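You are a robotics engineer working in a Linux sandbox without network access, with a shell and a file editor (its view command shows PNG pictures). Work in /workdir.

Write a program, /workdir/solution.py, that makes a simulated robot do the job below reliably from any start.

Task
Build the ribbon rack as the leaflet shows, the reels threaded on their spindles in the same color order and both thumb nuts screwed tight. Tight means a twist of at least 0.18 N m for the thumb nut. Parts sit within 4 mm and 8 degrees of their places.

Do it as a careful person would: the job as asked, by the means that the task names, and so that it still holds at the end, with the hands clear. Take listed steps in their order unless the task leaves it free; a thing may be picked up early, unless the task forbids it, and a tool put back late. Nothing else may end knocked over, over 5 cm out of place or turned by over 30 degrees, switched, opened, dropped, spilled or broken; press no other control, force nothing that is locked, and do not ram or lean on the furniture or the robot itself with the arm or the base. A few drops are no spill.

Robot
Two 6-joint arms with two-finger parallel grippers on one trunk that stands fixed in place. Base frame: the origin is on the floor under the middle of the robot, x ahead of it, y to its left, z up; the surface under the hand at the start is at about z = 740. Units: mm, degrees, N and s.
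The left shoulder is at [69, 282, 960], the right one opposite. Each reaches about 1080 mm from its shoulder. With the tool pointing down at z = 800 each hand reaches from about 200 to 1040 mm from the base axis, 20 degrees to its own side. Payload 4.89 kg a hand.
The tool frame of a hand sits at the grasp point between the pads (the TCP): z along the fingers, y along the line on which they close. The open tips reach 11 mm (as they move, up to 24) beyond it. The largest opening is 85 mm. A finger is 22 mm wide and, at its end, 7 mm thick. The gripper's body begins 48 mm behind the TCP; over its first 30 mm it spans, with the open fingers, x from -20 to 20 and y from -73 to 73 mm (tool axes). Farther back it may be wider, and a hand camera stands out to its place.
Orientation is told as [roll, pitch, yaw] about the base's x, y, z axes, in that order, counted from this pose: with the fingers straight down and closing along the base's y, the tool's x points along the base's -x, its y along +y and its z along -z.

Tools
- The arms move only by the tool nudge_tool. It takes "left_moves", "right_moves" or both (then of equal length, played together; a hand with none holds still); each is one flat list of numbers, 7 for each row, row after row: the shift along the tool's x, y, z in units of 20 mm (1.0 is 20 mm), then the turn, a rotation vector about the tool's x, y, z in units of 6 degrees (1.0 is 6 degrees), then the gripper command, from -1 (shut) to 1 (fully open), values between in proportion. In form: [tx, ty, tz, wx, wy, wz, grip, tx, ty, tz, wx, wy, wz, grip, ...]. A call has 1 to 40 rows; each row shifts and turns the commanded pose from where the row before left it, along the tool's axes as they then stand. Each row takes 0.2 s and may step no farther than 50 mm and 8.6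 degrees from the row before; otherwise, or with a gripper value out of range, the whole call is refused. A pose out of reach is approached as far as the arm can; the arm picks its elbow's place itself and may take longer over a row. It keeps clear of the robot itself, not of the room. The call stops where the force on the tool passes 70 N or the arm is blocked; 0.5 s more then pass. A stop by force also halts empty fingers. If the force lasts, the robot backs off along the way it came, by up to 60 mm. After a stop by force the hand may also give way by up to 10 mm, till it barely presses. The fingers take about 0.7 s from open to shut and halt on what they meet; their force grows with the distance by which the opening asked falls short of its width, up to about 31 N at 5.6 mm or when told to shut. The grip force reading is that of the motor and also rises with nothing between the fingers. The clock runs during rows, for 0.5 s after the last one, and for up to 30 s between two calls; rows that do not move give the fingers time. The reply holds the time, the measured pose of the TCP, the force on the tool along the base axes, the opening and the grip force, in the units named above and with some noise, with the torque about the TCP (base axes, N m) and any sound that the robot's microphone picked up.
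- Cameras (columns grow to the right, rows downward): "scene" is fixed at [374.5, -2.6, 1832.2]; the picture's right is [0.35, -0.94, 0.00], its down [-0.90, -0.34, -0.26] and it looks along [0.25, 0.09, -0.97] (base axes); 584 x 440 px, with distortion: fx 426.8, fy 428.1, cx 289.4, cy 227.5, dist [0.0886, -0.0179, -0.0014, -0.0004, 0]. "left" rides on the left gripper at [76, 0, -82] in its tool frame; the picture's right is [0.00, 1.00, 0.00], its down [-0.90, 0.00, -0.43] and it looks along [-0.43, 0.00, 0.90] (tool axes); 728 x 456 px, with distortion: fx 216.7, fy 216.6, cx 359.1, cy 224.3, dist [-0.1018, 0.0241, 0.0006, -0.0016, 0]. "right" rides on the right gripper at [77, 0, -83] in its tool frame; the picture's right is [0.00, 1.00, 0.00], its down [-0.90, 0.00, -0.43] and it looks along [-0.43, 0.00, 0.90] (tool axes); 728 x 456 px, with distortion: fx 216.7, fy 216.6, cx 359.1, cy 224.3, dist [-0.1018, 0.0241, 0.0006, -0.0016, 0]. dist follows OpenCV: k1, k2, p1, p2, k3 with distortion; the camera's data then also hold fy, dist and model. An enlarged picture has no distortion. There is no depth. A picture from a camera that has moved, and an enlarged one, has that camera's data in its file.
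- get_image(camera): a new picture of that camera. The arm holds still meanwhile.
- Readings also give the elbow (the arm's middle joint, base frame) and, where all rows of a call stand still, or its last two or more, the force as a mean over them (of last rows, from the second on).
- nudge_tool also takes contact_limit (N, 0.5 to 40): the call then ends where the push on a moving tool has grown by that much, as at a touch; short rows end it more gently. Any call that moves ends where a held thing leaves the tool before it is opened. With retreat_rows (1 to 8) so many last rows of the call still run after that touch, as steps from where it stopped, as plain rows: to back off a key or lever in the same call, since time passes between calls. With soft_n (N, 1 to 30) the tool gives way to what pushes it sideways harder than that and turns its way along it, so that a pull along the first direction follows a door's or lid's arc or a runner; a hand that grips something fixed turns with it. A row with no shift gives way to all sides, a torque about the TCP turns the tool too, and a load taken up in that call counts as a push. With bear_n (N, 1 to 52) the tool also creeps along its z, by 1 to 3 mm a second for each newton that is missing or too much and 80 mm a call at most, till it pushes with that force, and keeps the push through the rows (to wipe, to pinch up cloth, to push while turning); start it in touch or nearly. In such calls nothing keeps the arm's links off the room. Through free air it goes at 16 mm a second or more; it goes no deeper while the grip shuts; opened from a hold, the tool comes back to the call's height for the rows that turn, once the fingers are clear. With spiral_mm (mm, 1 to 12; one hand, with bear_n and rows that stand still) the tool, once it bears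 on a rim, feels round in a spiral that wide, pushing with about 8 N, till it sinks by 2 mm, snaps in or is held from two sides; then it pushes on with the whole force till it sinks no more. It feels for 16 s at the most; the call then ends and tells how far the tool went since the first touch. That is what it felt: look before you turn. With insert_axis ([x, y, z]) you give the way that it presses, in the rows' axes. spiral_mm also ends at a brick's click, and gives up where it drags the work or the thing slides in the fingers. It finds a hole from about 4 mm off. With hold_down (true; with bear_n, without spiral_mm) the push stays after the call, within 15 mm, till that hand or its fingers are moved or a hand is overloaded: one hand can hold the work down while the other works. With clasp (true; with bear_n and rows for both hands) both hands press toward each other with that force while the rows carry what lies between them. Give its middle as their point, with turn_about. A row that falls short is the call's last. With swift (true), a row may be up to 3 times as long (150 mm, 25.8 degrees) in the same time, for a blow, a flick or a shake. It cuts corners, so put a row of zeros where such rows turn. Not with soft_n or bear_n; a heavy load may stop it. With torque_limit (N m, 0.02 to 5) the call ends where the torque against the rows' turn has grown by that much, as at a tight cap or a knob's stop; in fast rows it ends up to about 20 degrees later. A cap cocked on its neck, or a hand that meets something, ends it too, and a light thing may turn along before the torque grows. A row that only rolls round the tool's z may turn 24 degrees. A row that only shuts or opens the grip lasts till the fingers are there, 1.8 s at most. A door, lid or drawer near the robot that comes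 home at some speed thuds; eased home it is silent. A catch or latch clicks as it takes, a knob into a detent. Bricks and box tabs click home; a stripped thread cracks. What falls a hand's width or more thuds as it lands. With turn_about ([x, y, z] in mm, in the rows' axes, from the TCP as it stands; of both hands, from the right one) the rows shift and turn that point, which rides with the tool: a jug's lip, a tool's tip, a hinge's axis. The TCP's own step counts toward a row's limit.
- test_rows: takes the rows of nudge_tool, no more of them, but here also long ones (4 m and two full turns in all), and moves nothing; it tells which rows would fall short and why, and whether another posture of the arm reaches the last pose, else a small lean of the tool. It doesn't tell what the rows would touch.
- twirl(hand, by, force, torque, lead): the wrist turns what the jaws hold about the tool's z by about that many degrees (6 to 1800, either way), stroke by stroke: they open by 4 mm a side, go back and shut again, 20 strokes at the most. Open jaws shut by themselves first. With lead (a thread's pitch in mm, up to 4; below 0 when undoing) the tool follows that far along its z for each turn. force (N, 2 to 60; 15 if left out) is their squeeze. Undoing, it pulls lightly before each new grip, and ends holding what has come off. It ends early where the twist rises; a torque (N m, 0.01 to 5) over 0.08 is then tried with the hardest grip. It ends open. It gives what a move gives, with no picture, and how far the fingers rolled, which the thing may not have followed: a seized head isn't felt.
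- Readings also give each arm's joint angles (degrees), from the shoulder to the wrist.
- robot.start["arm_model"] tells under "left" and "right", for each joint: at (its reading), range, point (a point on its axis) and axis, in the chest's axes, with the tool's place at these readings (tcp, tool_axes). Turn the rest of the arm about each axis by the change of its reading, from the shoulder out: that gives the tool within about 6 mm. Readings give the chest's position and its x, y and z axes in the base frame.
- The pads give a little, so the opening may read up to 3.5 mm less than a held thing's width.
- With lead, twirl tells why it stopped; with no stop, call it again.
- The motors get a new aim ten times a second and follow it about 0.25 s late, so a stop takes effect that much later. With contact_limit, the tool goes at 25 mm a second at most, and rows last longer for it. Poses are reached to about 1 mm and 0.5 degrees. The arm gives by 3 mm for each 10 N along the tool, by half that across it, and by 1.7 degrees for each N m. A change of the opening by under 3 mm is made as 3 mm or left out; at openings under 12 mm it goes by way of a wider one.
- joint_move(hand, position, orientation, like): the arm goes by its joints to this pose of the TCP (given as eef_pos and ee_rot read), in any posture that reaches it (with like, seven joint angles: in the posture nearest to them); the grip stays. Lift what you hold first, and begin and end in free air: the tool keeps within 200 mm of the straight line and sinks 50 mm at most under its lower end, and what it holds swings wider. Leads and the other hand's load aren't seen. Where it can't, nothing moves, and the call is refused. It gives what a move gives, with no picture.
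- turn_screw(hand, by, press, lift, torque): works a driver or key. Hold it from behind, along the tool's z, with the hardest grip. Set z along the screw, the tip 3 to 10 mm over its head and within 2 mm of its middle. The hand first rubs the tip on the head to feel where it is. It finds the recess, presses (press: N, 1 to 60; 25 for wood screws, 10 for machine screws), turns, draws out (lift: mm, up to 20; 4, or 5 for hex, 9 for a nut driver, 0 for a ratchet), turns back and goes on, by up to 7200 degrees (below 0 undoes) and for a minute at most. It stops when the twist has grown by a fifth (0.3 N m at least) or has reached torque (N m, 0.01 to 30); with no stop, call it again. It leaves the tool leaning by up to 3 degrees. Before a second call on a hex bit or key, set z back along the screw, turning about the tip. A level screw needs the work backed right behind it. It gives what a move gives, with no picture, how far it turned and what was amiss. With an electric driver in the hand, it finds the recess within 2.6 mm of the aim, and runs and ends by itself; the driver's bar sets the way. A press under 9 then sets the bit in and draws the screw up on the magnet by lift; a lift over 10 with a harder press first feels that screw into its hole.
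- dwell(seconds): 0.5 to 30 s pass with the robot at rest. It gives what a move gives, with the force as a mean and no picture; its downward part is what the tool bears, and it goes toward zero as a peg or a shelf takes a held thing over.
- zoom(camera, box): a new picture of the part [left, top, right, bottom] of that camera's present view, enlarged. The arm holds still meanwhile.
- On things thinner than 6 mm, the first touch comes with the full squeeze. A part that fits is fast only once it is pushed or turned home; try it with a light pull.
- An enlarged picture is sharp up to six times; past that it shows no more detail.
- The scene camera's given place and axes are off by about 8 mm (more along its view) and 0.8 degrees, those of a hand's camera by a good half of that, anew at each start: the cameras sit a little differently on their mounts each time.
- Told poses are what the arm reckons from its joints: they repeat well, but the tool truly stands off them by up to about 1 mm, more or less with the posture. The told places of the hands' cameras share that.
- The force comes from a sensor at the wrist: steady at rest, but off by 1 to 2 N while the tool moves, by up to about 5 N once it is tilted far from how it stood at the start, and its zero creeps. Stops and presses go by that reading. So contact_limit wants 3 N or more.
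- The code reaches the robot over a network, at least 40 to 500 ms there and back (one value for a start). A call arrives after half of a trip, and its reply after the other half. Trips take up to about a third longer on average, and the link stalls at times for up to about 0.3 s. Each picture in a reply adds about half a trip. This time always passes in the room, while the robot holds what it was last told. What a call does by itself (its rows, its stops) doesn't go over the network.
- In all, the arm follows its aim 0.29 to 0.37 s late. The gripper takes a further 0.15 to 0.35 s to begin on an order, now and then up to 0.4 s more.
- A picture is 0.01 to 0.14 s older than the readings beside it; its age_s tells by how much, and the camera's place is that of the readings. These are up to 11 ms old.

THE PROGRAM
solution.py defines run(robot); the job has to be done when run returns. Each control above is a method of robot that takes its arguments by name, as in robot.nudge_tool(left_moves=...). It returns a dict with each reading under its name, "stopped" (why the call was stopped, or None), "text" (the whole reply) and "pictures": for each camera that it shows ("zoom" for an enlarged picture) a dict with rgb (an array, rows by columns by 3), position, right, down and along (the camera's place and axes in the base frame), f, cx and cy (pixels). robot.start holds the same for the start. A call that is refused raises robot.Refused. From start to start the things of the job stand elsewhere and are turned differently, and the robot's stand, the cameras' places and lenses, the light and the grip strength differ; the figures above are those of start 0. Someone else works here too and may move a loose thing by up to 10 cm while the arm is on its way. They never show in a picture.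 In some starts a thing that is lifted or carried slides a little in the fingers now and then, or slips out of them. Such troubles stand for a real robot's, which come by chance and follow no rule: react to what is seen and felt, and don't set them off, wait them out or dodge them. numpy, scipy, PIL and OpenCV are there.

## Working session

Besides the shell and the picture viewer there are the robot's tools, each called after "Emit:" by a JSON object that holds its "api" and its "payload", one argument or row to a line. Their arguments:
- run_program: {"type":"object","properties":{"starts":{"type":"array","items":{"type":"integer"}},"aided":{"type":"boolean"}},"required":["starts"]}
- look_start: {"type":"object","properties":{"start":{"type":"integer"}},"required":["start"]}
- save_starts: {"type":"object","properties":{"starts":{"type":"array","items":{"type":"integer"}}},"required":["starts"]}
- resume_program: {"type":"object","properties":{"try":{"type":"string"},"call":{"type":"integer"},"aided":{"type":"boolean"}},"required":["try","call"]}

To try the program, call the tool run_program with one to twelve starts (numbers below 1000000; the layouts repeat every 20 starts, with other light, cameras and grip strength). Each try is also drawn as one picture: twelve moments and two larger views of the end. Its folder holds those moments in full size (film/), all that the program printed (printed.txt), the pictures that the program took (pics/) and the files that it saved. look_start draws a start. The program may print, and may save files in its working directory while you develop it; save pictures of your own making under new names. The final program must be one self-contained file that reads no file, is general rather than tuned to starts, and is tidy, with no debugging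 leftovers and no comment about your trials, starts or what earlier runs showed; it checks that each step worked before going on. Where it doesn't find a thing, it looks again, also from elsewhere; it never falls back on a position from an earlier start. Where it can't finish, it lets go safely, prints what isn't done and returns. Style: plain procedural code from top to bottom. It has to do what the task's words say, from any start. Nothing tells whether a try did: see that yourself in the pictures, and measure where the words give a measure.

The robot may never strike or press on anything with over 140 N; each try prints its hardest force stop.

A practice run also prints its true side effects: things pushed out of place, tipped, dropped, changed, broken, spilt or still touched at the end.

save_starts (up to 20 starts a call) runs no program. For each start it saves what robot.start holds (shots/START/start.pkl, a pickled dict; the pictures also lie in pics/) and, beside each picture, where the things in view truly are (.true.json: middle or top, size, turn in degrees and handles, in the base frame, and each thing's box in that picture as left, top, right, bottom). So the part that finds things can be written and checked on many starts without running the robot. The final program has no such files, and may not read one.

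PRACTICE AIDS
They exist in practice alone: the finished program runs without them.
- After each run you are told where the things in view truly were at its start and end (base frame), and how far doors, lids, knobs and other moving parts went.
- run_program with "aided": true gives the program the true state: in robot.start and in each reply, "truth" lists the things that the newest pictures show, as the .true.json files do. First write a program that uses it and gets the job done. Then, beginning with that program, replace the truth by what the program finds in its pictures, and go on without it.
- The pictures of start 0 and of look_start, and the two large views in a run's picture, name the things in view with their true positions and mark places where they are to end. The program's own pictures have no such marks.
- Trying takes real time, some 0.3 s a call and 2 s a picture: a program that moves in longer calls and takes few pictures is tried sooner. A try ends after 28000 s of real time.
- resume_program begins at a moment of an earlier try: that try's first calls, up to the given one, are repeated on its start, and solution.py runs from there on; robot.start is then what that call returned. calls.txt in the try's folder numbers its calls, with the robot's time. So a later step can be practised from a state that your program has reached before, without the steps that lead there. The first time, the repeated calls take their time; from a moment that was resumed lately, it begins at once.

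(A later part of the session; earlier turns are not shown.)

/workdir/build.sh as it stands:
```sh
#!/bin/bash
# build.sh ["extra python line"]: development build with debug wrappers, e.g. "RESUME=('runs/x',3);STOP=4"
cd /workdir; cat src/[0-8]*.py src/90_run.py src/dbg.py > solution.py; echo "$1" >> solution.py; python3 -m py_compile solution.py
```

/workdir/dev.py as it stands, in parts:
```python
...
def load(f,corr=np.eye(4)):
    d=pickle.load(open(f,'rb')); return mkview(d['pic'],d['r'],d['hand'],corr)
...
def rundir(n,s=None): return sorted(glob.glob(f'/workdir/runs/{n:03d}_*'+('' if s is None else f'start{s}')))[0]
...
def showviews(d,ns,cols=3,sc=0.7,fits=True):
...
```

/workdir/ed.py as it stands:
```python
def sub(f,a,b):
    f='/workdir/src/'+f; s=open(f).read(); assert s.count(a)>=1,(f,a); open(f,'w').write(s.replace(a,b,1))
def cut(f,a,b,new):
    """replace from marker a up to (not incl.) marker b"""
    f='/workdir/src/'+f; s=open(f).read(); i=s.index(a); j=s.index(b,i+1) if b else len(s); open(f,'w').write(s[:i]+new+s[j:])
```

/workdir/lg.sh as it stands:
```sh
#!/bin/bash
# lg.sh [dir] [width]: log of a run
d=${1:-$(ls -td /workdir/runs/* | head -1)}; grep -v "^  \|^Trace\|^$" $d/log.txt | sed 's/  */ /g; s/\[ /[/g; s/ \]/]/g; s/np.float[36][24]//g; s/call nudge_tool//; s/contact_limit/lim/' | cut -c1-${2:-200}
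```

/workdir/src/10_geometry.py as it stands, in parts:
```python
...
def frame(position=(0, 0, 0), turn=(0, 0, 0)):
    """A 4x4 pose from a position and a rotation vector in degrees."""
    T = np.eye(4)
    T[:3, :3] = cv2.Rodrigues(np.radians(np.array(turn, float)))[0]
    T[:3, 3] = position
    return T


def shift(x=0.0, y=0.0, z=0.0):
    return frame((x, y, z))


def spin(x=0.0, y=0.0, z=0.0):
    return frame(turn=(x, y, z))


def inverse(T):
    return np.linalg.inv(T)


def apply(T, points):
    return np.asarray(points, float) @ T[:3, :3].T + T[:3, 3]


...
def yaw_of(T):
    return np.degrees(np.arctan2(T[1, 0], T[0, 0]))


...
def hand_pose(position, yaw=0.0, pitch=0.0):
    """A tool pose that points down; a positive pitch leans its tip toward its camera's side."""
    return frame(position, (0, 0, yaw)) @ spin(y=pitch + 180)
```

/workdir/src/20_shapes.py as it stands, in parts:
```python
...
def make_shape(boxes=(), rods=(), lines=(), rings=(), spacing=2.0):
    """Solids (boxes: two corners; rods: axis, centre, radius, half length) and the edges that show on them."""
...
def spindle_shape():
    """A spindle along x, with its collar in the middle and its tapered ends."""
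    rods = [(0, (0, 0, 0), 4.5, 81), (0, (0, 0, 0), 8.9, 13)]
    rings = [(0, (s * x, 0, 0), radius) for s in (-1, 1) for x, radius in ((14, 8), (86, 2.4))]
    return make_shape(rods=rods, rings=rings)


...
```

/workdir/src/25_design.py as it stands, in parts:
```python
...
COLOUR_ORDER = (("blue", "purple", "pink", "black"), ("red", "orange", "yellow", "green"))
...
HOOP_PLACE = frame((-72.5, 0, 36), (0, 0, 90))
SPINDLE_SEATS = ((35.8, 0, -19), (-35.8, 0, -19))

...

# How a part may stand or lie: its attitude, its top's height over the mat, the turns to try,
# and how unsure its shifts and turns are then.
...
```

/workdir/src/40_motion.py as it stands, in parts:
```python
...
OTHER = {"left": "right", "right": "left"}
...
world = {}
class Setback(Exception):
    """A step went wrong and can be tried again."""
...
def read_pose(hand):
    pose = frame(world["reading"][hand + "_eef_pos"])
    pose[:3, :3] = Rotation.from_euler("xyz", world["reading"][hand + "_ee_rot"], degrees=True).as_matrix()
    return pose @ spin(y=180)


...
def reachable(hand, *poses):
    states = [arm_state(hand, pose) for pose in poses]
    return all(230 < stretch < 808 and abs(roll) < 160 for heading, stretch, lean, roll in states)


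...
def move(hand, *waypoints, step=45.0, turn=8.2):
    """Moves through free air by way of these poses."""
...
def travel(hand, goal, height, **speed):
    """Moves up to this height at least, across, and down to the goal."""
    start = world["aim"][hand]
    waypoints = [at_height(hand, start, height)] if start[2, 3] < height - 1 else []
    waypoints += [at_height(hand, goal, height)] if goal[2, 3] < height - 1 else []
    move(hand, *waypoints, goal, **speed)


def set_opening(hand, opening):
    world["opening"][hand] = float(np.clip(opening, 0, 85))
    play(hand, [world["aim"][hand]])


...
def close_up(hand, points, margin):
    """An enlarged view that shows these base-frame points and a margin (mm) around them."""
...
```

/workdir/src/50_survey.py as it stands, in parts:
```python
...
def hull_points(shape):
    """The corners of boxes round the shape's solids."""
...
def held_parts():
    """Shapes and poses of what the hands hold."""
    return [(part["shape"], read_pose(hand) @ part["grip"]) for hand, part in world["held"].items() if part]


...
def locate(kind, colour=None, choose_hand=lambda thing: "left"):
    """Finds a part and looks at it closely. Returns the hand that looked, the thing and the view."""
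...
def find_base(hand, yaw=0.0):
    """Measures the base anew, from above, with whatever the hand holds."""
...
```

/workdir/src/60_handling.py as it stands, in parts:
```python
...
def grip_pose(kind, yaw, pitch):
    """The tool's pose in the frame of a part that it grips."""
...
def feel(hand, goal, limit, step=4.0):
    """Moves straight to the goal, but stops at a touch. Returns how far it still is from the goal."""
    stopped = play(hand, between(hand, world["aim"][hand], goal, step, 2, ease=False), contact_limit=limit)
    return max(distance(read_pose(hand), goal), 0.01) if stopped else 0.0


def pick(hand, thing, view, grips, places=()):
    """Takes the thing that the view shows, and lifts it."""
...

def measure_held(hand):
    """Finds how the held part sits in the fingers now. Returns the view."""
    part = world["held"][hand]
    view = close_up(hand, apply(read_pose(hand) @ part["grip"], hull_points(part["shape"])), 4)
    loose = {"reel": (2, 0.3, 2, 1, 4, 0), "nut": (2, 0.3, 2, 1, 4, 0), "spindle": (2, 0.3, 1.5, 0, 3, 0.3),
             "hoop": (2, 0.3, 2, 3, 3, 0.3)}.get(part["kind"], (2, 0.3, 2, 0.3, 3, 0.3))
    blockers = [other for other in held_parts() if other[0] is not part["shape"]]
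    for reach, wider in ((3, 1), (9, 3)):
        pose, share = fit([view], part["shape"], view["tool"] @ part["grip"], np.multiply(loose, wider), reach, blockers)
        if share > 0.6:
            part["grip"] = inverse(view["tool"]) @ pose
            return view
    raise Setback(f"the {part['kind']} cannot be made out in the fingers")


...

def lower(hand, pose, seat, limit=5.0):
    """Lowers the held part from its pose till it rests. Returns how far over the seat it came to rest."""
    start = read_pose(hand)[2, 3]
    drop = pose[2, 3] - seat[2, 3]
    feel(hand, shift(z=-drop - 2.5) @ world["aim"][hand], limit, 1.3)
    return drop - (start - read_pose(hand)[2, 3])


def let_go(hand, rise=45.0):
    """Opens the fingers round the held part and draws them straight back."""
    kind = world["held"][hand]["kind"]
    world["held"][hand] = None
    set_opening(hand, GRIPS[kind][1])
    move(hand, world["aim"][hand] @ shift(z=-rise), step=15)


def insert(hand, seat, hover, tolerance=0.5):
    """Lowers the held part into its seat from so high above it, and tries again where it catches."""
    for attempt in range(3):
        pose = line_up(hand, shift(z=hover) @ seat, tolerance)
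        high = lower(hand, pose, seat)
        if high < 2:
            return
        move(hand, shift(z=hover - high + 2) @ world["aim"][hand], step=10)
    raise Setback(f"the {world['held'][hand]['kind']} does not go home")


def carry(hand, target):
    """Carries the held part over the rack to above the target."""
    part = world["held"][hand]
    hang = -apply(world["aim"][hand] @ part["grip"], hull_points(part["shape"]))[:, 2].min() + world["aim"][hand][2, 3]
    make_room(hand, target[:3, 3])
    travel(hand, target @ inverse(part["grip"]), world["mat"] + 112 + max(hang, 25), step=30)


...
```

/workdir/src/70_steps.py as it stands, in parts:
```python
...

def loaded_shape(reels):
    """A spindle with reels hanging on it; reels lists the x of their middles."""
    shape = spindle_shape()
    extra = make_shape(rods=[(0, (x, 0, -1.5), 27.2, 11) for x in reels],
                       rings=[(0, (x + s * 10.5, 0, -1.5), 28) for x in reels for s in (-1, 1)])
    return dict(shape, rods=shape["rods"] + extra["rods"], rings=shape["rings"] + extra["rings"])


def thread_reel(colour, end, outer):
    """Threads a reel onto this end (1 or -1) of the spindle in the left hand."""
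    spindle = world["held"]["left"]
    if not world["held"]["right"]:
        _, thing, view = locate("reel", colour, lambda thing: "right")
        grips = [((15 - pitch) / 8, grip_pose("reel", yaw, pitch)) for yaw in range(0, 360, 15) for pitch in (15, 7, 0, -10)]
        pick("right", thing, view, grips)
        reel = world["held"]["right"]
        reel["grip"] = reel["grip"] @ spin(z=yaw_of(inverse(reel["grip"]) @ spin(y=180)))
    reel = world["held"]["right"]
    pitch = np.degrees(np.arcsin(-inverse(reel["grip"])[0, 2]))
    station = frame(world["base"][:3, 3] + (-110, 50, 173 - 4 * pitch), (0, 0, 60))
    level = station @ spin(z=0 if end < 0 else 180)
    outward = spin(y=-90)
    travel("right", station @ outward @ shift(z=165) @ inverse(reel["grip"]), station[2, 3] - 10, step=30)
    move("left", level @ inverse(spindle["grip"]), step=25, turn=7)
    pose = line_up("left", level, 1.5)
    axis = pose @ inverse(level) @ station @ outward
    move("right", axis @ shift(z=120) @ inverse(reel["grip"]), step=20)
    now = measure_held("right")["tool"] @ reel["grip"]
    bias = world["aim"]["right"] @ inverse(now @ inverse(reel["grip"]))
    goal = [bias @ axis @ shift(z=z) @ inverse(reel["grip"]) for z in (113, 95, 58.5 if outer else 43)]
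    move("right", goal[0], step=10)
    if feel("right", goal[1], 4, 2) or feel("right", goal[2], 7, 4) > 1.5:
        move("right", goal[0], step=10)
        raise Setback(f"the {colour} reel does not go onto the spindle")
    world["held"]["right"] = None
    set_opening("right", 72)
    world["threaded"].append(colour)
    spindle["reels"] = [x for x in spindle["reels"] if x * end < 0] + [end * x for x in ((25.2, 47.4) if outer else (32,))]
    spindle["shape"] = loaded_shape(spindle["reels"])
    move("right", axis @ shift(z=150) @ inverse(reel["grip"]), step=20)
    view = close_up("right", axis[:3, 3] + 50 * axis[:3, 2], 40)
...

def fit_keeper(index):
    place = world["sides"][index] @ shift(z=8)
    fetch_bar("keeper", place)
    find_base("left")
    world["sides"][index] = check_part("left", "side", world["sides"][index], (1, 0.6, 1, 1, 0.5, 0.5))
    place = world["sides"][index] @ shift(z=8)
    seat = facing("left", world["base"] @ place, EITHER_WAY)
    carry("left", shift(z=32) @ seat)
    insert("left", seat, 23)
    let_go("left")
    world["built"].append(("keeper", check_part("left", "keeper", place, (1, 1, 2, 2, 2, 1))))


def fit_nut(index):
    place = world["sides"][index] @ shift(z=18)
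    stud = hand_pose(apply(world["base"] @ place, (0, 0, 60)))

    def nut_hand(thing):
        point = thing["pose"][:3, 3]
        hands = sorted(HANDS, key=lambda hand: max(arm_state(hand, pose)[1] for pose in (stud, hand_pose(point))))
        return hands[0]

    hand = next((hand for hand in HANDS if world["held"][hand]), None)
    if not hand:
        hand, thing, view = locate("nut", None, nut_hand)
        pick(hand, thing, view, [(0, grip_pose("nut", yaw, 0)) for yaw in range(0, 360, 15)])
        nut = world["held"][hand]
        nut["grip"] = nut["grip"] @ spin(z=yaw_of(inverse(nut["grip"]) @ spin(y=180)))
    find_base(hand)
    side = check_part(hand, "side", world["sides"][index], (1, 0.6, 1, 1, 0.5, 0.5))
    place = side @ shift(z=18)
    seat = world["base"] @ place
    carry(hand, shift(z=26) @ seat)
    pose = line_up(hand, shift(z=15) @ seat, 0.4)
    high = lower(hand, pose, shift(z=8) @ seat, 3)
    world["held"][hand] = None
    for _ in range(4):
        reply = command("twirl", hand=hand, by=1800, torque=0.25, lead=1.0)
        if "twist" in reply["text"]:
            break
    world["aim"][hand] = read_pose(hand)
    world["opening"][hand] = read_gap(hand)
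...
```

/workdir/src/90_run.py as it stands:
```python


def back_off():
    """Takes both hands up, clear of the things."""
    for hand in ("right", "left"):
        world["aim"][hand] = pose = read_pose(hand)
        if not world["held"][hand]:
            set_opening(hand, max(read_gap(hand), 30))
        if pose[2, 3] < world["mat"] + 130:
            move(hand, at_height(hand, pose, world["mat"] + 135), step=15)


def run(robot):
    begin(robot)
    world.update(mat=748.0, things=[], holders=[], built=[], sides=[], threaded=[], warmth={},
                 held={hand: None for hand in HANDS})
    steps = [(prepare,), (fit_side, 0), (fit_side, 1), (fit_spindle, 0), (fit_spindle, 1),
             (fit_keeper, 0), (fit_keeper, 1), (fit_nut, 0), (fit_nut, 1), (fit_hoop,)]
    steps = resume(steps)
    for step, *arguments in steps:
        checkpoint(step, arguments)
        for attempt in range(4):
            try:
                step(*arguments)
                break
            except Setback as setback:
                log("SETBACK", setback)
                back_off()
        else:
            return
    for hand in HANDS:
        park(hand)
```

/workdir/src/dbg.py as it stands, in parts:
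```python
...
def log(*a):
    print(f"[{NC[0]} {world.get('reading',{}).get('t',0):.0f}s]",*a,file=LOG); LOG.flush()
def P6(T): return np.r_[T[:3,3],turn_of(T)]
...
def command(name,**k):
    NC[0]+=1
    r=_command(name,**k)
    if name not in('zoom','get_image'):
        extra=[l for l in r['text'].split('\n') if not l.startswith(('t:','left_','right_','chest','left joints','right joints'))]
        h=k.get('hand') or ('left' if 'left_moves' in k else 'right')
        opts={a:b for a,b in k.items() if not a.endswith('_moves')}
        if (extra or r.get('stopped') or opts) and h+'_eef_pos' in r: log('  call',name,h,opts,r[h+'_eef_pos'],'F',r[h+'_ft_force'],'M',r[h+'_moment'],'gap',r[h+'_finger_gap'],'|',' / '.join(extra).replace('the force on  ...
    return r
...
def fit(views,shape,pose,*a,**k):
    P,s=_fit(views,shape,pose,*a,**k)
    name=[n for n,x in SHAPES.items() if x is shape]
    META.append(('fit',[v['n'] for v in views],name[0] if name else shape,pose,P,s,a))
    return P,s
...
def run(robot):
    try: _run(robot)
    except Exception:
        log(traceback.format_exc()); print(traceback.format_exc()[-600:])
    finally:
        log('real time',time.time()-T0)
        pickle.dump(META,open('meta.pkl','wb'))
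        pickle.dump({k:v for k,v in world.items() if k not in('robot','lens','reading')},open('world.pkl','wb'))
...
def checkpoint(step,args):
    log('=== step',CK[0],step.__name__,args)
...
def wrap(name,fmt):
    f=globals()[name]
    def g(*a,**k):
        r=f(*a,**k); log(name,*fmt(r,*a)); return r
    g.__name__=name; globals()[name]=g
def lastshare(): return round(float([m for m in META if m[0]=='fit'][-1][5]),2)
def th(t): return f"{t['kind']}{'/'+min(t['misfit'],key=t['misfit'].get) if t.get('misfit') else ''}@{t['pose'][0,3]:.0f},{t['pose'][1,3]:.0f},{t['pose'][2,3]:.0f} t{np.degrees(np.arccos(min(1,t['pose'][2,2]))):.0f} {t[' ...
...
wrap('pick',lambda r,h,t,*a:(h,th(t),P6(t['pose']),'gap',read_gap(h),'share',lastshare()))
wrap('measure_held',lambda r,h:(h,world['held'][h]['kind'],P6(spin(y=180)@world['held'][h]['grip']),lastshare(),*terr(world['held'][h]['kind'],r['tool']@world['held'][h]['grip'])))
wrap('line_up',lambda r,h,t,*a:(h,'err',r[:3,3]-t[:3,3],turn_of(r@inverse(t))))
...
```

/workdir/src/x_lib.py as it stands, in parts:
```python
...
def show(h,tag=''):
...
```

Emit:
{"api": "resume_program", "payload": {
  "try": "009_start11",
  "call": 88,
  "aided": true
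}}

```text
start 11: the program ran to its end; ended at 312 s after 88 calls; force stops 0; side effects: ribbon spindle is still touched; ribbon reel blue is still touched; picture: runs/011_start11/film.png
truly, at the start (base frame, mm): rack base middle [735.0, 0.0, 759.0], turned -90.0 degrees; slotted side middle [775.0, 155.0, 793.0], turned -90.0 degrees; keeper strip middle [575.0, 345.0, 756.0], turned 0.0 degrees; slotted side middle [775.0, 215.0, 793.0], turned -90.0 degrees; keeper strip middle [630.0, 345.0, 756.0], turned 0.0 degrees; spindle middle [765.0, 336.0, 765.0], turned 90.0 degrees; ribbon reel middle [896.0, -261.0, 751.0], turned -59.0 degrees; ribbon reel middle [553.0, -192.0, 759.0], turned 167.0 degrees; ribbon reel middle [597.0, -369.0, 759.0], turned 15.0 degrees; ribbon reel middle [786.0, -264.0, 759.0], turned -162.0 degrees; spindle middle [765.0, 386.0, 765.0], turned 90.0 degrees; ribbon reel middle [590.0, -65.0, 759.0], turned -156.0 degrees; ribbon reel middle [664.0, -283.0, 759.0], turned 30.0 degrees; ribbon reel middle [723.0, -165.0, 759.0], turned -5.0 degrees; ribbon reel middle [698.0, -395.0, 759.0], turned -34.0 degrees; guide hoop middle [585.0, 185.0, 774.0], turned -90.0 degrees
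truly, at the end (base frame, mm): rack base middle [735.0, 0.0, 759.0], turned -90.0 degrees; slotted side middle [749.0, -69.0, 797.0], turned -90.0 degrees; keeper strip middle [575.0, 345.0, 756.0], turned 0.0 degrees; slotted side middle [749.0, 69.0, 797.0], turned -90.0 degrees; keeper strip middle [630.0, 345.0, 756.0], turned 0.0 degrees; spindle middle [626.0, 53.0, 883.0], turned -31.0 degrees; ribbon reel middle [896.0, -261.0, 751.0], turned -59.0 degrees; ribbon reel middle [597.0, -369.0, 759.0], turned 15.0 degrees; ribbon reel middle [786.0, -264.0, 759.0], turned -162.0 degrees; spindle middle [765.0, 386.0, 765.0], turned 90.0 degrees; ribbon reel middle [574.0, -37.0, 885.0], turned -28.0 degrees; ribbon reel middle [610.0, 25.0, 884.0], turned 143.0 degrees; ribbon reel middle [723.0, -165.0, 759.0], turned -5.0 degrees; ribbon reel middle [698.0, -395.0, 759.0], turned -34.0 degrees; guide hoop middle [585.0, 185.0, 774.0], turned -90.0 degrees; thumb nut middle [612.0, 76.0, 755.0], turned -128.0 degrees
```

```bash
cd /workdir && ./lg.sh "" 170 | tail -n +12
```

```text
[116 216s] line_up left err [0.03 0.57 1.38] [-0.41 0.27 0.08]
[118 218s] measure_held right reel [1.42 0.37 -4.24 -0.04 -14.59 -0.01] 0.95 TE [-0.1 -0.4 0.2]
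[120 222s]  right {'lim': 4} [569.4, -46.5, 885.9] F [4.0, -1.8, 0.6] M [0.03, 0.21, 0.55] gap 56.9 | stopped in row 5 (right hand): the force on the tool changed by as m
[121 223s] SETBACK the purple reel does not go onto the spindle
[125 228s] measure_held left spindle [0.35 0.43 -9.12 0. -0.75 0.01] 0.91 TE [0.4 -0.8 3.3]
[125 228s] line_up left err [0.58 0.04 -0.77] [0.03 -0.02 0.05]
[127 230s] measure_held right reel [1.43 0.38 -4.25 -0.07 -14.58 -0.01] 0.95 TE [0.1 -0.2 0.8]
[129 234s]  right {'lim': 4} [571.0, -46.1, 883.9] F [4.5, -1.7, 0.6] M [0.01, 0.23, 0.58] gap 56.9 | stopped in row 5 (right hand): the force on the tool changed by as m
[130 236s] SETBACK the purple reel does not go onto the spindle
[134 240s] measure_held left spindle [0.38 0.39 -9.38 0. -0.54 0.] 0.88 TE [1.1 -1. 3.5]
[134 240s] line_up left err [0.32 -0.16 -0.55] [0.21 -0.12 0.04]
[136 243s] measure_held right reel [1.36 0.36 -4.23 -0.14 -14.57 -0.02] 0.96 TE [0.3 -0.6 0.4]
[138 246s]  right {'lim': 4} [570.2, -46.1, 883.7] F [4.6, -1.6, 0.6] M [0.0, 0.23, 0.61] gap 56.9 | stopped in row 6 (right hand): the force on the tool changed by as mu
[139 248s] SETBACK the purple reel does not go onto the spindle
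[143 253s] measure_held left spindle [0.33 0.43 -9.35 0. -0.17 -0.] 0.9 TE [0.9 -1.1 3.6]
[145 255s] measure_held left spindle [0.05 0.44 -9.24 0. 0.26 -0.01] 0.88 TE [1.5 -1. 3.2]
[147 257s] measure_held left spindle [0.1 0.44 -9.51 0. 0.49 -0.01] 0.88 TE [1.5 -0.2 3.1]
[147 257s] line_up left err [-0.25 -0.33 -0.1] [0.51 -0.24 0.03]
[149 260s] measure_held right reel [1.31 0.36 -4.21 -0.11 -14.56 -0.01] 0.96 TE [-0.4 -0.2 0.]
[151 264s]  right {'lim': 4} [575.6, -36.3, 883.8] F [4.2, -2.1, -0.3] M [-0.01, 0.21, 0.64] gap 56.9 | 
[152 267s]  right {'lim': 7} [601.2, 9.0, 884.2] F [4.1, -2.3, -1.3] M [-0.05, 0.26, 0.61] gap 56.9 | 
[159 281s] examine right reel/blue@591,-64,775 t1 0.90 -> ('reel/blue@590,-65,770 t1 0.98', 1.0, 'TE', '[0.5 0.3 0.3]')
[163 289s]  right {'lim': 6} [589.9, -65.2, 774.3] F [-0.4, -0.2, -0.7] M [0.04, -0.04, 0.0] gap 67.1 | 
[165 293s] pick right reel/blue@590,-65,771 t0 0.98 [590.49 -64.61 770.6 0.36 -0.15 0.] gap 56.0 share 0.93
[169 303s] measure_held left spindle [0.48 0.43 -11.4 0. 2.81 -0.03] 0.94 TE [0.8 -1.2 1.3]
[171 305s] measure_held left spindle [0.49 0.47 -11.51 -0. 3.04 -0.07] 0.95 TE [0.5 -1.4 1.3]
[171 305s] line_up left err [-0.3 0.49 0.82] [0.17 0.12 -0.04]
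[173 307s] measure_held right reel [1.48 0.27 -3.72 0.05 -14.67 0.01] 0.96 TE [-0. -0.9 0.]
[175 311s]  right {'lim': 4} [570.4, -45.0, 883.8] F [4.2, -1.8, 1.3] M [-0.07, 0.29, 0.58] gap 56.0 | stopped in row 6 (right hand): the force on the tool changed by as 
[176 312s] SETBACK the blue reel does not go onto the spindle
[176 312s] real time 75.27633690834045
```

```bash
cd /workdir && ./lg.sh "" 150 | sed -n 4,11p; python3 - <<'E'
from dev import *
d=rundir(11)
showviews(d,[109,125,171,173],2,1.0)
E
```

```text
[96 176s] pick left spindle@766,336,766 t0 0.88 [766.02 336.37 765.62 0. 0. -0.1] gap 17.3 share 1.0
[99 183s] examine right reel/purple@664,-282,775 t1 0.87 -> ('reel/purple@665,-283,770 t1 0.98', 1.0, 'TE', '[0.7 0. 0.2]')
[103 191s]  right {'lim': 6} [664.2, -282.9, 774.4] F [-0.5, -0.5, -0.4] M [0.07, -0.07, -0.03] gap 67.1 | 
[105 195s] pick right reel/purple@665,-283,770 t0 0.98 [664.6 -282.92 770.18 0.13 -0.26 0.] gap 56.9 share 0.93
[109 207s] measure_held left spindle [0.47 0.39 -9.94 -0. 0.53 0.06] 0.89 TE [0.8 -0.9 2.6]
[111 209s] measure_held left spindle [0.38 0.42 -9.22 0. -0.61 0.07] 0.88 TE [1. -0.9 3.3]
[113 212s] measure_held left spindle [0.08 0.39 -9.39 0. 0.35 -0.] 0.85 TE [0.8 -0.7 2.9]
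[115 214s] measure_held left spindle [-0.01 0.39 -8.79 0. -0.55 0.02] 0.87 TE [0.8 -0.3 3.8]
```

View /workdir/v/m.png

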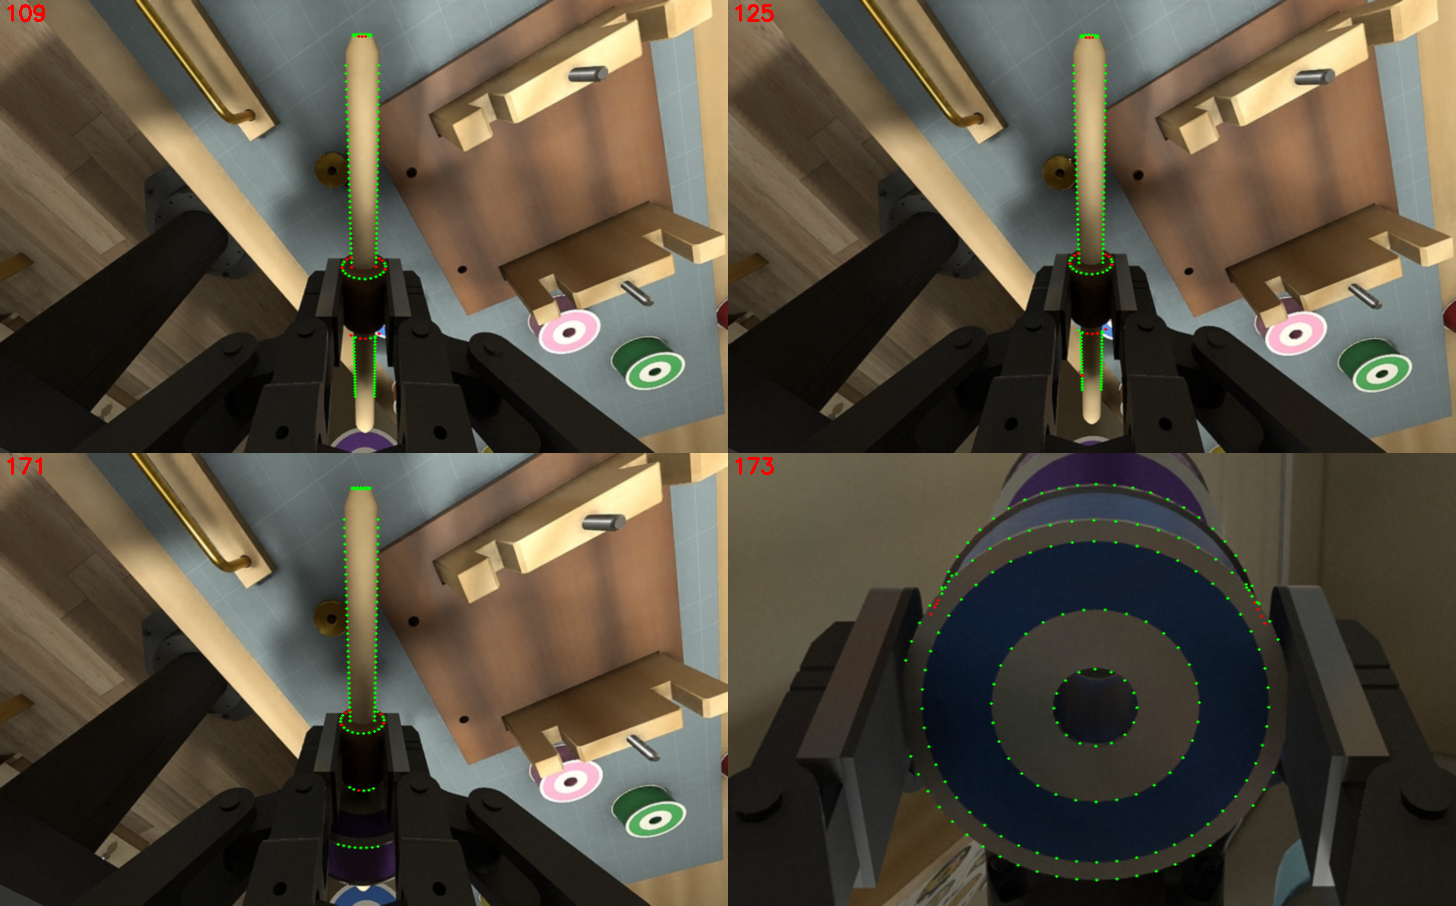

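```bash
cd /workdir && python3 - <<'E'
from ed import *
cut('60_handling.py','def measure_held','def lower','''def measure_held(hand, both=False):
    """Finds how the held part sits in the fingers now, with one camera or both. Returns the part's pose."""
    part = world["held"][hand]
    hull = apply(read_pose(hand) @ part["grip"], hull_points(part["shape"]))
    views = [close_up(camera, hull, 8) for camera in (hand, OTHER[hand])[:1 + both]]
    tool = views[0]["tool"]
    blockers = views[0]["blockers"] + [other for other in held_parts() if other[0] is not part["shape"]]
    fits = []
    for reach, wider in ((3, 1), (9, 3)):
        spread = np.multiply(PLAY[part["kind"]], (wider, 1, wider, 1, wider, 1))
        fits.append(fit(views, part["shape"], tool @ part["grip"], spread, reach, blockers))
        if fits[-1][1] > 0.8:
            break
    pose, share = max(fits, key=lambda result: result[1])
    if share < 0.55:
        raise Setback(f"the {part['kind']} cannot be made out in the fingers")
    part["grip"] = inverse(tool) @ pose
    return pose


def line_up(hand, target, tolerance, both=False):
    """Brings the held part to the target pose, by what the cameras show. Returns the pose that it has then."""
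    part = world["held"][hand]
    hull = hull_points(part["shape"])
    move(hand, target @ inverse(part["grip"]), step=20, turn=7)
    for attempt in range(4):
        pose = measure_held(hand, both)
        error = apply(target, hull) - apply(pose, hull)
        if attempt == 3 or np.all(np.abs(error) < tolerance):
            return pose
        goal = target @ inverse(pose) @ world["aim"][hand]
        move(hand, shift(z=3) @ goal, goal, step=10)


''')
sub('60_handling.py','def insert(hand, seat, hover, tolerance=0.5):','def insert(hand, seat, hover, tolerance=(0.6, 0.5, 1.5)):')
sub('25_design.py','# How a part may stand','''# How a part may shift and turn in the fingers, along its own axes.
PLAY = {"reel": (2, 0.5, 2, 1, 4, 0), "nut": (2, 0.5, 2, 1, 4, 0), "spindle": (2, 0.5, 1.5, 0, 3, 0.5),
        "hoop": (2, 0.5, 2, 3, 3, 0.3), "side": (2, 0.5, 2, 0.3, 3, 0.3), "keeper": (2, 0.5, 2, 0.3, 3, 0.3)}

# How a part may stand''')
cut('70_steps.py','def loaded_shape','def fit_keeper','''def loaded_shape(reels):
    """A spindle with reels hanging on it; reels tells the x of their middles."""
    shape = spindle_shape()
    middles = list(reels.values())
    extra = make_shape(rods=[(0, (x, 0, -1.5), 27.2, 11) for x in middles],
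                       rings=[(0, (x + s * 11, 0, -1.5), r) for x in middles for s in (-1, 1) for r in (15, 25, 28)])
    return dict(shape, rods=shape["rods"] + extra["rods"], rings=shape["rings"] + extra["rings"])


def square_up(part):
    """Turns a round part's frame so that its x lies along the fingers' pads."""
    part["grip"] = part["grip"] @ spin(z=yaw_of(inverse(part["grip"]) @ spin(y=180)))


def thread_reel(colour, end, outer):
    """Threads a reel onto this end (1 or -1) of the spindle in the left hand."""
    spindle = world["held"]["left"]
    if not world["held"]["right"]:
        _, thing, view = locate("reel", colour, lambda thing: "right")
        pick("right", thing, view, [((15 - pitch) / 8, grip_pose("reel", yaw, pitch))
                                    for yaw in range(0, 360, 15) for pitch in (15, 7, 0, -10)])
        square_up(world["held"]["right"])
    reel = world["held"]["right"]
    pitch = np.degrees(np.arcsin(-inverse(reel["grip"])[0, 2]))
    station = frame(world["base"][:3, 3] + (-110, 50, 173 - 4 * pitch), (0, 0, 60))
    level = station @ spin(z=0 if end < 0 else 180)
    outward = spin(y=-90)
    lookout = station @ outward @ shift(50 - 1.5 * pitch, -85, 155) @ inverse(reel["grip"])
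    travel("right", lookout, lookout[2, 3] - 30, step=35)
    axis = line_up("left", level, 3, both=True) @ inverse(level) @ station @ outward
    move("right", axis @ shift(z=125) @ inverse(reel["grip"]), step=20)
    bias = world["aim"]["right"] @ reel["grip"] @ inverse(measure_held("right"))
    bias = world["aim"]["right"] @ reel["grip"] @ inverse(measure_held("right"))
    goals = [bias @ axis @ shift(z=z) @ inverse(reel["grip"]) for z in (113, 95, 58.5 if outer else 43)]
    move("right", goals[0], step=10)
    if feel("right", goals[1], 6, 2) or feel("right", goals[2], 7, 4) > 1.5:
        move("right", goals[0], step=10)
        raise Setback(f"the {colour} reel does not go onto the spindle")
    world["held"]["right"] = None
    set_opening("right", 72)
    world["threaded"].append(colour)
    spindle["reels"] = {name: x if x * end < 0 else end * 25.3 for name, x in spindle["reels"].items()}
    spindle["reels"][colour] = end * (47.5 if outer else 32)
    spindle["shape"] = loaded_shape(spindle["reels"])
    move("right", axis @ shift(z=125) @ inverse(reel["grip"]), lookout, step=25)
    measure_held("left", both=True)
    move("right", hand_pose(lookout[:3, 3] + (0, -60, 0)))


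def fit_spindle(index):
    left_outer, left_inner, right_inner, right_outer = COLOUR_ORDER[index]
    if not world["held"]["left"]:
        _, thing, view = locate("spindle")
        pick("left", thing, view, [(0, grip_pose("spindle", yaw, 0)) for yaw in (0, 180)])
        square_up(world["held"]["left"])
        world["held"]["left"]["reels"] = {}
        carry("left", frame(world["base"][:3, 3] + (-110, 250, 113)))
    for colour, end, outer in ((left_inner, 1, False), (left_outer, 1, True),
                               (right_inner, -1, False), (right_outer, -1, True)):
        if colour not in world["threaded"]:
            thread_reel(colour, end, outer)
    find_base("left", 90)
    right, left = (apply(world["base"] @ side, SPINDLE_SEATS[index]) for side in world["sides"])
    place = frame((left + right) / 2, (0, 0, np.degrees(np.arctan2(*(left - right)[1::-1]))))
    grip = inverse(world["held"]["left"]["grip"])
    seat = next((place @ spin(x=lean) for lean in range(0, -40, -4)
                 if reachable("left", shift(z=60) @ place @ spin(x=lean) @ grip)), place)
    carry("left", shift(z=62) @ seat)
    insert("left", seat, 54, (0.7, 0.9, 2.5))
    reels = world["held"]["left"]["reels"]
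    let_go("left", 70)
    place = inverse(world["base"]) @ place
    world["built"].append(("spindle", place))
    world["built"] += [("reel", place @ shift(x + 11, 0, -1.5) @ spin(y=90)) for x in reels.values()]


''')
sub('70_steps.py','''    bias = world["aim"]["right"] @ reel["grip"] @ inverse(measure_held("right"))
    bias = world["aim"]["right"] @ reel["grip"] @ inverse(measure_held("right"))
''','''    now = measure_held("right")
    bias = world["aim"]["right"] @ reel["grip"] @ inverse(now)
''')
sub('70_steps.py','''        nut = world["held"][hand]
        nut["grip"] = nut["grip"] @ spin(z=yaw_of(inverse(nut["grip"]) @ spin(y=180)))
''','''        square_up(world["held"][hand])
''')
sub('70_steps.py','line_up(hand, shift(z=15) @ seat, 0.4)','line_up(hand, shift(z=15) @ seat, (0.4, 0.4, 1.5))')
sub('25_design.py','(35.8, 0, -19), (-35.8, 0, -19)','(35.8, 0, -19.5), (-35.8, 0, -19.5)')
sub('dbg.py',"wrap('measure_held',lambda r,h:","wrap('measure_held',lambda r,h,*a:")
sub('dbg.py',"r['tool']@world['held'][h]['grip'])","r)")
sub('dbg.py',"r=f(*a,**k); log(name,*fmt(r,*a))","r=f(*a,**k); log(name,*fmt(r,*a))")
sub('dbg.py',"'the force on the tool changed by as much as was asked; the commanded pose is now the measured one','touch')","'the force on the tool changed by as much as was asked','touch').replace('; the commanded pose is now the measured one','')")
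E
./build.sh "RESUME=('runs/009_start11',3);STOP=5"
```

```text
(no output)
```

Emit:
{"api": "resume_program", "payload": {
  "try": "009_start11",
  "call": 88,
  "aided": true
}}

```text
start 11: the program ran to its end; ended at 634 s after 235 calls; force stops 0; side effects: none; picture: runs/012_start11/film.png
truly, at the start (base frame, mm): rack base middle [735.0, 0.0, 759.0], turned -90.0 degrees; slotted side middle [775.0, 155.0, 793.0], turned -90.0 degrees; keeper strip middle [575.0, 345.0, 756.0], turned 0.0 degrees; slotted side middle [775.0, 215.0, 793.0], turned -90.0 degrees; keeper strip middle [630.0, 345.0, 756.0], turned 0.0 degrees; spindle middle [765.0, 336.0, 765.0], turned 90.0 degrees; ribbon reel middle [896.0, -261.0, 751.0], turned -59.0 degrees; ribbon reel middle [553.0, -192.0, 759.0], turned 167.0 degrees; ribbon reel middle [597.0, -369.0, 759.0], turned 15.0 degrees; ribbon reel middle [786.0, -264.0, 759.0], turned -162.0 degrees; spindle middle [765.0, 386.0, 765.0], turned 90.0 degrees; ribbon reel middle [590.0, -65.0, 759.0], turned -156.0 degrees; ribbon reel middle [664.0, -283.0, 759.0], turned 30.0 degrees; ribbon reel middle [723.0, -165.0, 759.0], turned -5.0 degrees; ribbon reel middle [698.0, -395.0, 759.0], turned -34.0 degrees; guide hoop middle [585.0, 185.0, 774.0], turned -90.0 degrees
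truly, at the end (base frame, mm): rack base middle [735.0, 0.0, 759.0], turned -90.0 degrees; slotted side middle [749.0, -69.0, 797.0], turned -90.0 degrees; keeper strip middle [575.0, 345.0, 756.0], turned 0.0 degrees; slotted side middle [749.0, 69.0, 797.0], turned -90.0 degrees; keeper strip middle [630.0, 345.0, 756.0], turned 0.0 degrees; spindle middle [785.0, -1.0, 805.0], turned -180.0 degrees; ribbon reel middle [714.0, 50.0, 803.0], turned 180.0 degrees; ribbon reel middle [714.0, 27.0, 803.0], turned 0.0 degrees; ribbon reel middle [714.0, -26.0, 803.0], turned -180.0 degrees; ribbon reel middle [713.0, -48.0, 803.0], turned 0.0 degrees; spindle middle [714.0, 2.0, 805.0], turned 180.0 degrees; ribbon reel middle [785.0, 46.0, 803.0], turned -180.0 degrees; ribbon reel middle [785.0, 24.0, 803.0], turned 0.0 degrees; ribbon reel middle [786.0, -26.0, 803.0], turned 0.0 degrees; ribbon reel middle [786.0, -49.0, 803.0], turned 0.0 degrees; guide hoop middle [585.0, 185.0, 774.0], turned -90.0 degrees
```

```bash
cd /workdir && ./lg.sh "" 130 | grep -v "examine\|lim': 6\|right reel" | tail -n 60
```

```text
[88 162s] === step 3 fit_spindle [0]
[96 176s] pick left spindle@766,336,766 t0 0.87 [766.02 336.43 765.63 -0. 0. -0.12] gap 17.3 share 0.99
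[109 205s] measure_held left spindle [0.48 0.36 -12.56 0. -0.08 0.03] 0.89 TE [0.8 -1.2 0.1]
[109 205s] line_up left err [0.06 -0.35 2.68] [-0.09 -0.18 0.04]
[114 216s]  right {'lim': 7} [602.5, 8.8, 885.5] F [4.1, -1.3, 0.3] M [0.05, 0.19, 0.58] gap 56.9 | 
[118 221s] measure_held left spindle [0.4 -0.22 -12.35 0. -0.74 -0.47] 0.86 TE [0.5 -1. 0.3]
[132 251s] measure_held left spindle [0.38 -0.14 -12.39 0. -0.49 -0.45] 0.9 TE [0.6 -1. 0.3]
[135 253s] measure_held left spindle [0.36 -0.18 -12.35 0. -0.75 -0.51] 0.86 TE [0.9 0. 0.9]
[135 253s] line_up left err [0.1 0.92 0.44] [0.21 0.27 0.24]
[140 264s]  right {'lim': 7} [594.2, -4.7, 883.5] F [5.1, -1.8, 0.4] M [0.04, 0.23, 0.67] gap 56.0 | 
[144 268s] measure_held left spindle [0.54 -0.13 -12.49 0. -0.61 -0.57] 0.89 TE [0.8 -0.4 0.3]
[154 289s]  right {} [722.9, -164.7, 805.0] F [-0.6, 0.2, -1.6] M [-0.04, -0.05, -0.01] gap 39.6 | stopped in row 6 (right hand): 
[154 289s] SETBACK the reel slipped out of the right hand
[168 319s] measure_held left spindle [0.33 0.41 -12.31 -0. -0.58 -0.14] 0.85 TE [0.5 0.6 1.1]
[168 319s] line_up left err [-0.25 0.44 -0.38] [0.13 0.01 0.13]
[173 330s]  right {'lim': 7} [602.7, 10.1, 882.5] F [4.6, -1.3, 0.7] M [-0.03, 0.22, 0.56] gap 54.7 | 
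[177 335s] measure_held left spindle [0.69 0.33 -12.11 -0. -0.25 0.1] 0.89 TE [0.8 0.8 1.2]
[190 361s] measure_held left spindle [0.67 0.32 -12.02 -0. -0.27 0.1] 0.9 TE [1. 0.1 1.]
[190 361s] line_up left err [0.26 -0.05 -0.4] [-0.16 0.17 -0.12]
[195 371s]  right {'lim': 7} [594.8, -5.0, 883.5] F [4.2, -2.1, 0.9] M [0.0, 0.22, 0.55] gap 55.6 | 
[199 376s] measure_held left spindle [0.65 0.19 -11.96 -0. -0.23 -0.04] 0.83 TE [1.1 0.9 1.1]
[203 386s] find_base [735.84 0.25 770.78 0. 0. -0.05] 1.0
[206 391s] measure_held left spindle [0.61 -0.15 -12.69 -0. -1.33 -0.13] 0.77 TE [1. 0.6 1.1]
[208 393s] measure_held left spindle [0.64 -0.13 -12.66 -0. -1.36 -0.18] 0.75 TE [0.5 0. 0.3]
[208 393s] line_up left err [-0.19 0.01 0.22] [0.03 -0.24 0.11]
[209 402s]  left {'lim': 5.0} [785.4, -1.2, 819.6] F [0.3, 0.3, -0.9] M [0.0, 0.05, 0.01] gap 17.3 | 
[210 404s]  left {'lim': 5.0} [785.3, -1.5, 818.0] F [0.6, 0.7, 0.3] M [0.08, 0.09, 0.0] gap 17.3 | stopped in row 4 (left hand): 
[210 404s] lower high 0.42
[212 408s] === step 4 fit_spindle [1]
[220 422s] pick left spindle@766,386,766 t0 0.87 [765.96 386.38 765.52 0. 0.04 -0.08] gap 17.3 share 1.0
[233 451s] measure_held left spindle [-0.04 0.33 -12.51 -0. 0.05 0.07] 0.87 TE [1. -1.2 0.5]
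[233 451s] line_up left err [1.11 0.57 -0.24] [-0.34 0.26 -0.15]
[238 462s]  right {'lim': 7} [602.5, 10.2, 883.1] F [4.4, -1.9, 0.5] M [0.05, 0.22, 0.58] gap 56.9 | 
[242 466s] measure_held left spindle [-0.17 -0.28 -12.4 -0. -0.32 -0.52] 0.85 TE [0.6 -0.7 0.4]
[244 474s] SETBACK the right hand did not get there: it fell short
[258 498s] measure_held left spindle [-0.3 -0.3 -12.44 0. -0.25 -0.67] 0.88 TE [0.1 -0.3 0.4]
[258 498s] line_up left err [0.21 0.47 -0.43] [0.31 -0.03 -0.02]
[263 508s]  right {'lim': 7} [593.8, -2.8, 915.8] F [5.2, -1.9, 0.1] M [0.0, 0.14, 0.61] gap 56.9 | 
[267 513s] measure_held left spindle [-0.16 -0.01 -12.29 0. -0.16 -0.39] 0.89 TE [0.2 -0.6 0.6]
[280 544s] measure_held left spindle [-0.31 0.2 -12.08 -0. -0.19 0.03] 0.86 TE [0.6 -0.1 0.6]
[280 544s] line_up left err [-0.29 -0.31 0.86] [0.19 -0.23 0.53]
[285 555s]  right {'lim': 7} [602.7, 8.4, 883.3] F [4.2, -1.5, 0.8] M [0.02, 0.2, 0.56] gap 56.9 | 
[289 560s] measure_held left spindle [0.39 0.48 -12.06 0. 0.11 -0.3] 0.88 TE [0.7 0.7 0.6]
[302 586s] measure_held left spindle [0.41 0.41 -12.11 0. 0.13 -0.32] 0.87 TE [0.9 0.6 1.4]
[302 586s] line_up left err [0.09 -0.66 0.64] [-0.06 -0.05 0.16]
[307 596s]  right {'lim': 7} [594.9, -2.9, 884.8] F [4.6, -2.1, 0.6] M [0.04, 0.22, 0.6] gap 54.7 | 
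[311 601s] measure_held left spindle [-2.31 1.04 -11.61 0. -0.11 0.18] 0.82 TE [-1. -1.5 1.9]
[315 612s] find_base [735.64 0. 770.95 0. 0. -0.05] 0.97
[318 616s] measure_held left spindle [-2.21 0.79 -13.54 -0. 0.65 0.41] 0.85 TE [-0.1 -2.4 -0.6]
[318 616s] line_up left err [0.05 -0.16 -0.7] [-0.73 -0.17 0.25]
[319 625s]  left {'lim': 5.0} [714.1, 2.4, 819.4] F [0.0, 0.2, -1.0] M [-0.01, 0.04, 0.03] gap 17.3 | 
[320 626s]  left {'lim': 5.0} [714.4, 2.0, 817.8] F [-0.2, 0.3, 2.5] M [0.1, 0.08, 0.03] gap 17.3 | 
[320 626s] lower high -0.8
[323 634s] real time 353.6183834075928
```

```bash
cd /workdir && python3 - <<'E'
from ed import *
import pickle
w=pickle.load(open('runs/012_start11/world.pkl','rb')); c=pickle.load(open('runs/012_start11/ck4.pkl','rb')); w['lens']=c['lens']; w['NC']=323
pickle.dump(w,open('runs/012_start11/ck5.pkl','wb'))
sub('dbg.py',"        log('real time',time.time()-T0)\n","        log('real time',time.time()-T0); checkpoint(run,'end')\n")
sub('dbg.py',"def lastshare():","""_play=play
def play(hand,poses,**k):
    r=_play(hand,poses,**k)
    if r=='it fell short': log('SHORT',hand,len(poses),P6(poses[-1]@spin(y=180)),P6(read_pose(hand)@spin(y=180)),world['reading'][hand+'_joint angles'])
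    return r
def lastshare():""")
sub('70_steps.py','place = world["sides"][index] @ shift(z=18)\n    stud','place = world["sides"][index] @ shift(z=22)\n    stud')
sub('70_steps.py','place = side @ shift(z=18)','place = side @ shift(z=22)')
E
sed -n 242,246p runs/012_start11/calls.txt; grep -n "^\[24[2-6]" runs/012_start11/log.txt | cut -c1-200; ./build.sh "RESUME=('runs/012_start11',5)"
```

```text
242 466.7 s zoom
243 470.6 s nudge_tool
244 474.2 s nudge_tool
245 475.1 s nudge_tool
246 477.3 s nudge_tool
65:[242 466s] measure_held left spindle [ -0.17  -0.28 -12.4   -0.    -0.32  -0.52] 0.85 TE [ 0.6 -0.7  0.4]
66:[244 474s] SETBACK the right hand did not get there: it fell short
```

Emit:
{"api": "resume_program", "payload": {
  "try": "012_start11",
  "call": 323,
  "aided": true
}}

```text
start 11: the program ran to its end; ended at 673 s after 22 calls; force stops 0; side effects: none; picture: runs/013_start11/film.png
truly, at the start (base frame, mm): rack base middle [735.0, 0.0, 759.0], turned -90.0 degrees; slotted side middle [775.0, 155.0, 793.0], turned -90.0 degrees; keeper strip middle [575.0, 345.0, 756.0], turned 0.0 degrees; slotted side middle [775.0, 215.0, 793.0], turned -90.0 degrees; keeper strip middle [630.0, 345.0, 756.0], turned 0.0 degrees; spindle middle [765.0, 336.0, 765.0], turned 90.0 degrees; ribbon reel middle [896.0, -261.0, 751.0], turned -59.0 degrees; ribbon reel middle [553.0, -192.0, 759.0], turned 167.0 degrees; ribbon reel middle [597.0, -369.0, 759.0], turned 15.0 degrees; ribbon reel middle [786.0, -264.0, 759.0], turned -162.0 degrees; spindle middle [765.0, 386.0, 765.0], turned 90.0 degrees; ribbon reel middle [590.0, -65.0, 759.0], turned -156.0 degrees; ribbon reel middle [664.0, -283.0, 759.0], turned 30.0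 degrees; ribbon reel middle [723.0, -165.0, 759.0], turned -5.0 degrees; ribbon reel middle [698.0, -395.0, 759.0], turned -34.0 degrees; guide hoop middle [585.0, 185.0, 774.0], turned -90.0 degrees
truly, at the end (base frame, mm): rack base middle [735.0, 0.0, 759.0], turned -90.0 degrees; slotted side middle [749.0, -69.0, 797.0], turned -90.0 degrees; keeper strip middle [575.0, 345.0, 756.0], turned 0.0 degrees; slotted side middle [749.0, 69.0, 797.0], turned -90.0 degrees; keeper strip middle [621.0, 346.0, 756.0], turned 39.0 degrees; spindle middle [785.0, 2.0, 805.0], turned 180.0 degrees; ribbon reel middle [897.0, -263.0, 751.0], turned -60.0 degrees; ribbon reel middle [553.0, -192.0, 759.0], turned 167.0 degrees; ribbon reel middle [596.0, -370.0, 759.0], turned 15.0 degrees; ribbon reel middle [786.0, -264.0, 759.0], turned -162.0 degrees; spindle middle [606.0, 69.0, 771.0], turned 145.0 degrees; ribbon reel middle [786.0, 49.0, 803.0], turned 180.0 degrees; ribbon reel middle [785.0, 27.0, 803.0], turned 0.0 degrees; ribbon reel middle [800.0, -150.0, 759.0], turned -4.0 degrees; ribbon reel middle [698.0, -394.0, 759.0], turned -34.0 degrees; guide hoop middle [585.0, 185.0, 774.0], turned -90.0 degrees
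ndling of the above exception, another exception occurred:

Traceback (most recent call last):
  File "solution.py", line 1333, in run
    try: _run(robot)
         ~~~~^^^^^^^
  File "solution.py", line 1297, in run
    back_off()
    ~~~~~~~~^^
  File "solution.py", line 1279, in back_off
    move(hand, at_height(hand, pose, world["mat"] + 135), step=15)
    ~~~~^^^^^^^^^^^^^^^^^^^^^^^^^^^^^^^^^^^^^^^^^^^^^^^^^^^^^^^^^^
  File "solution.py", line 542, in move
    raise Setback(f"the {hand} hand did not get there: {stopped}")
<run_path>.Setback: the left hand did not get there: it fell short
```

```bash
cd /workdir && ./lg.sh "" 400 | grep -v "find_base" | cut -c1-330
```

```text
[324 631s] call dwell right {'seconds': 0.5} [397.3, -450.8, 1000.1] F [-0.1, 0.1, 0.0] M [0.0, -0.03, -0.01] gap 72.4 | 
[324 631s] === step 5 fit_keeper [0]
[325 634s] SHORT left 13 [710.62 353.32 850.48 -0.62 11.99 5.94] [710.8 357.7 862.4 -1.03 11.87 6.12] [-6.5, 35.5, 0.0, 82.9, 106.5, 89.7, -0.3]
[325 634s] SETBACK the left hand did not get there: it fell short
[330 640s] examine left keeper@630,345,762 t5 0.89 -> ('keeper@631,345,761 t5 0.88', 0.96, 'TE', '[-0. -0. -3.1]')
[334 650s]  left {'lim': 6} [631.8, 346.0, 776.5] F [-0.8, -0.4, -0.3] M [0.06, -0.11, 0.01] gap 24.8 | 
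[336 653s] pick left keeper@631,345,760 t5 0.88 [630.56 345.42 760.01 3.36 4.48 89.96] gap 16.0 share 0.87
[337 655s]  left {} [631.2, 345.9, 907.1] F [0.0, -0.6, -0.9] M [0.09, 0.02, -0.02] gap 0.0 | stopped in row 6 (left hand): the held thing left the tool
[337 655s] SETBACK the keeper slipped out of the left hand
[341 662s] examine left keeper@630,346,760 t5 0.88 -> ('keeper@628,352,757 t90 0.71', 0.71, 'TE', '[1.3 0.6 0.6]')
[342 668s] SHORT left 23 [639.33 364.88 790.16 -84.91 34.12 -32.83] [636.3 361.2 806.5 -79.5 31.27 -34.38] [-19.4, 66.3, 0.0, 54.5, 37.7, 62.2, -86.4]
[342 668s] SETBACK the left hand did not get there: it fell short
[345 673s] SHORT left 9 [636.4 361.1 883.29 -79.54 31.12 -34.22] [645.6 370.3 866.4 -84.89 34.04 -32.82] [-19.8, 66.8, 0.0, 47.3, 24.3, 62.6, -89.0]
[345 673s] Traceback (most recent call last):
<run_path>.Setback: the left hand did not get there: it fell short
During handling of the above exception, another exception occurred:
<run_path>.Setback: the left hand did not get there: it fell short
[345 673s] real time 186.78634643554688
[345 673s] === step 6 run end
```

```bash
cd /workdir && python3 - <<'E'
from dev import *
d=rundir(13)
showviews(d,[330,332,341],2,1.0)
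E
```

```text
(no output)
```

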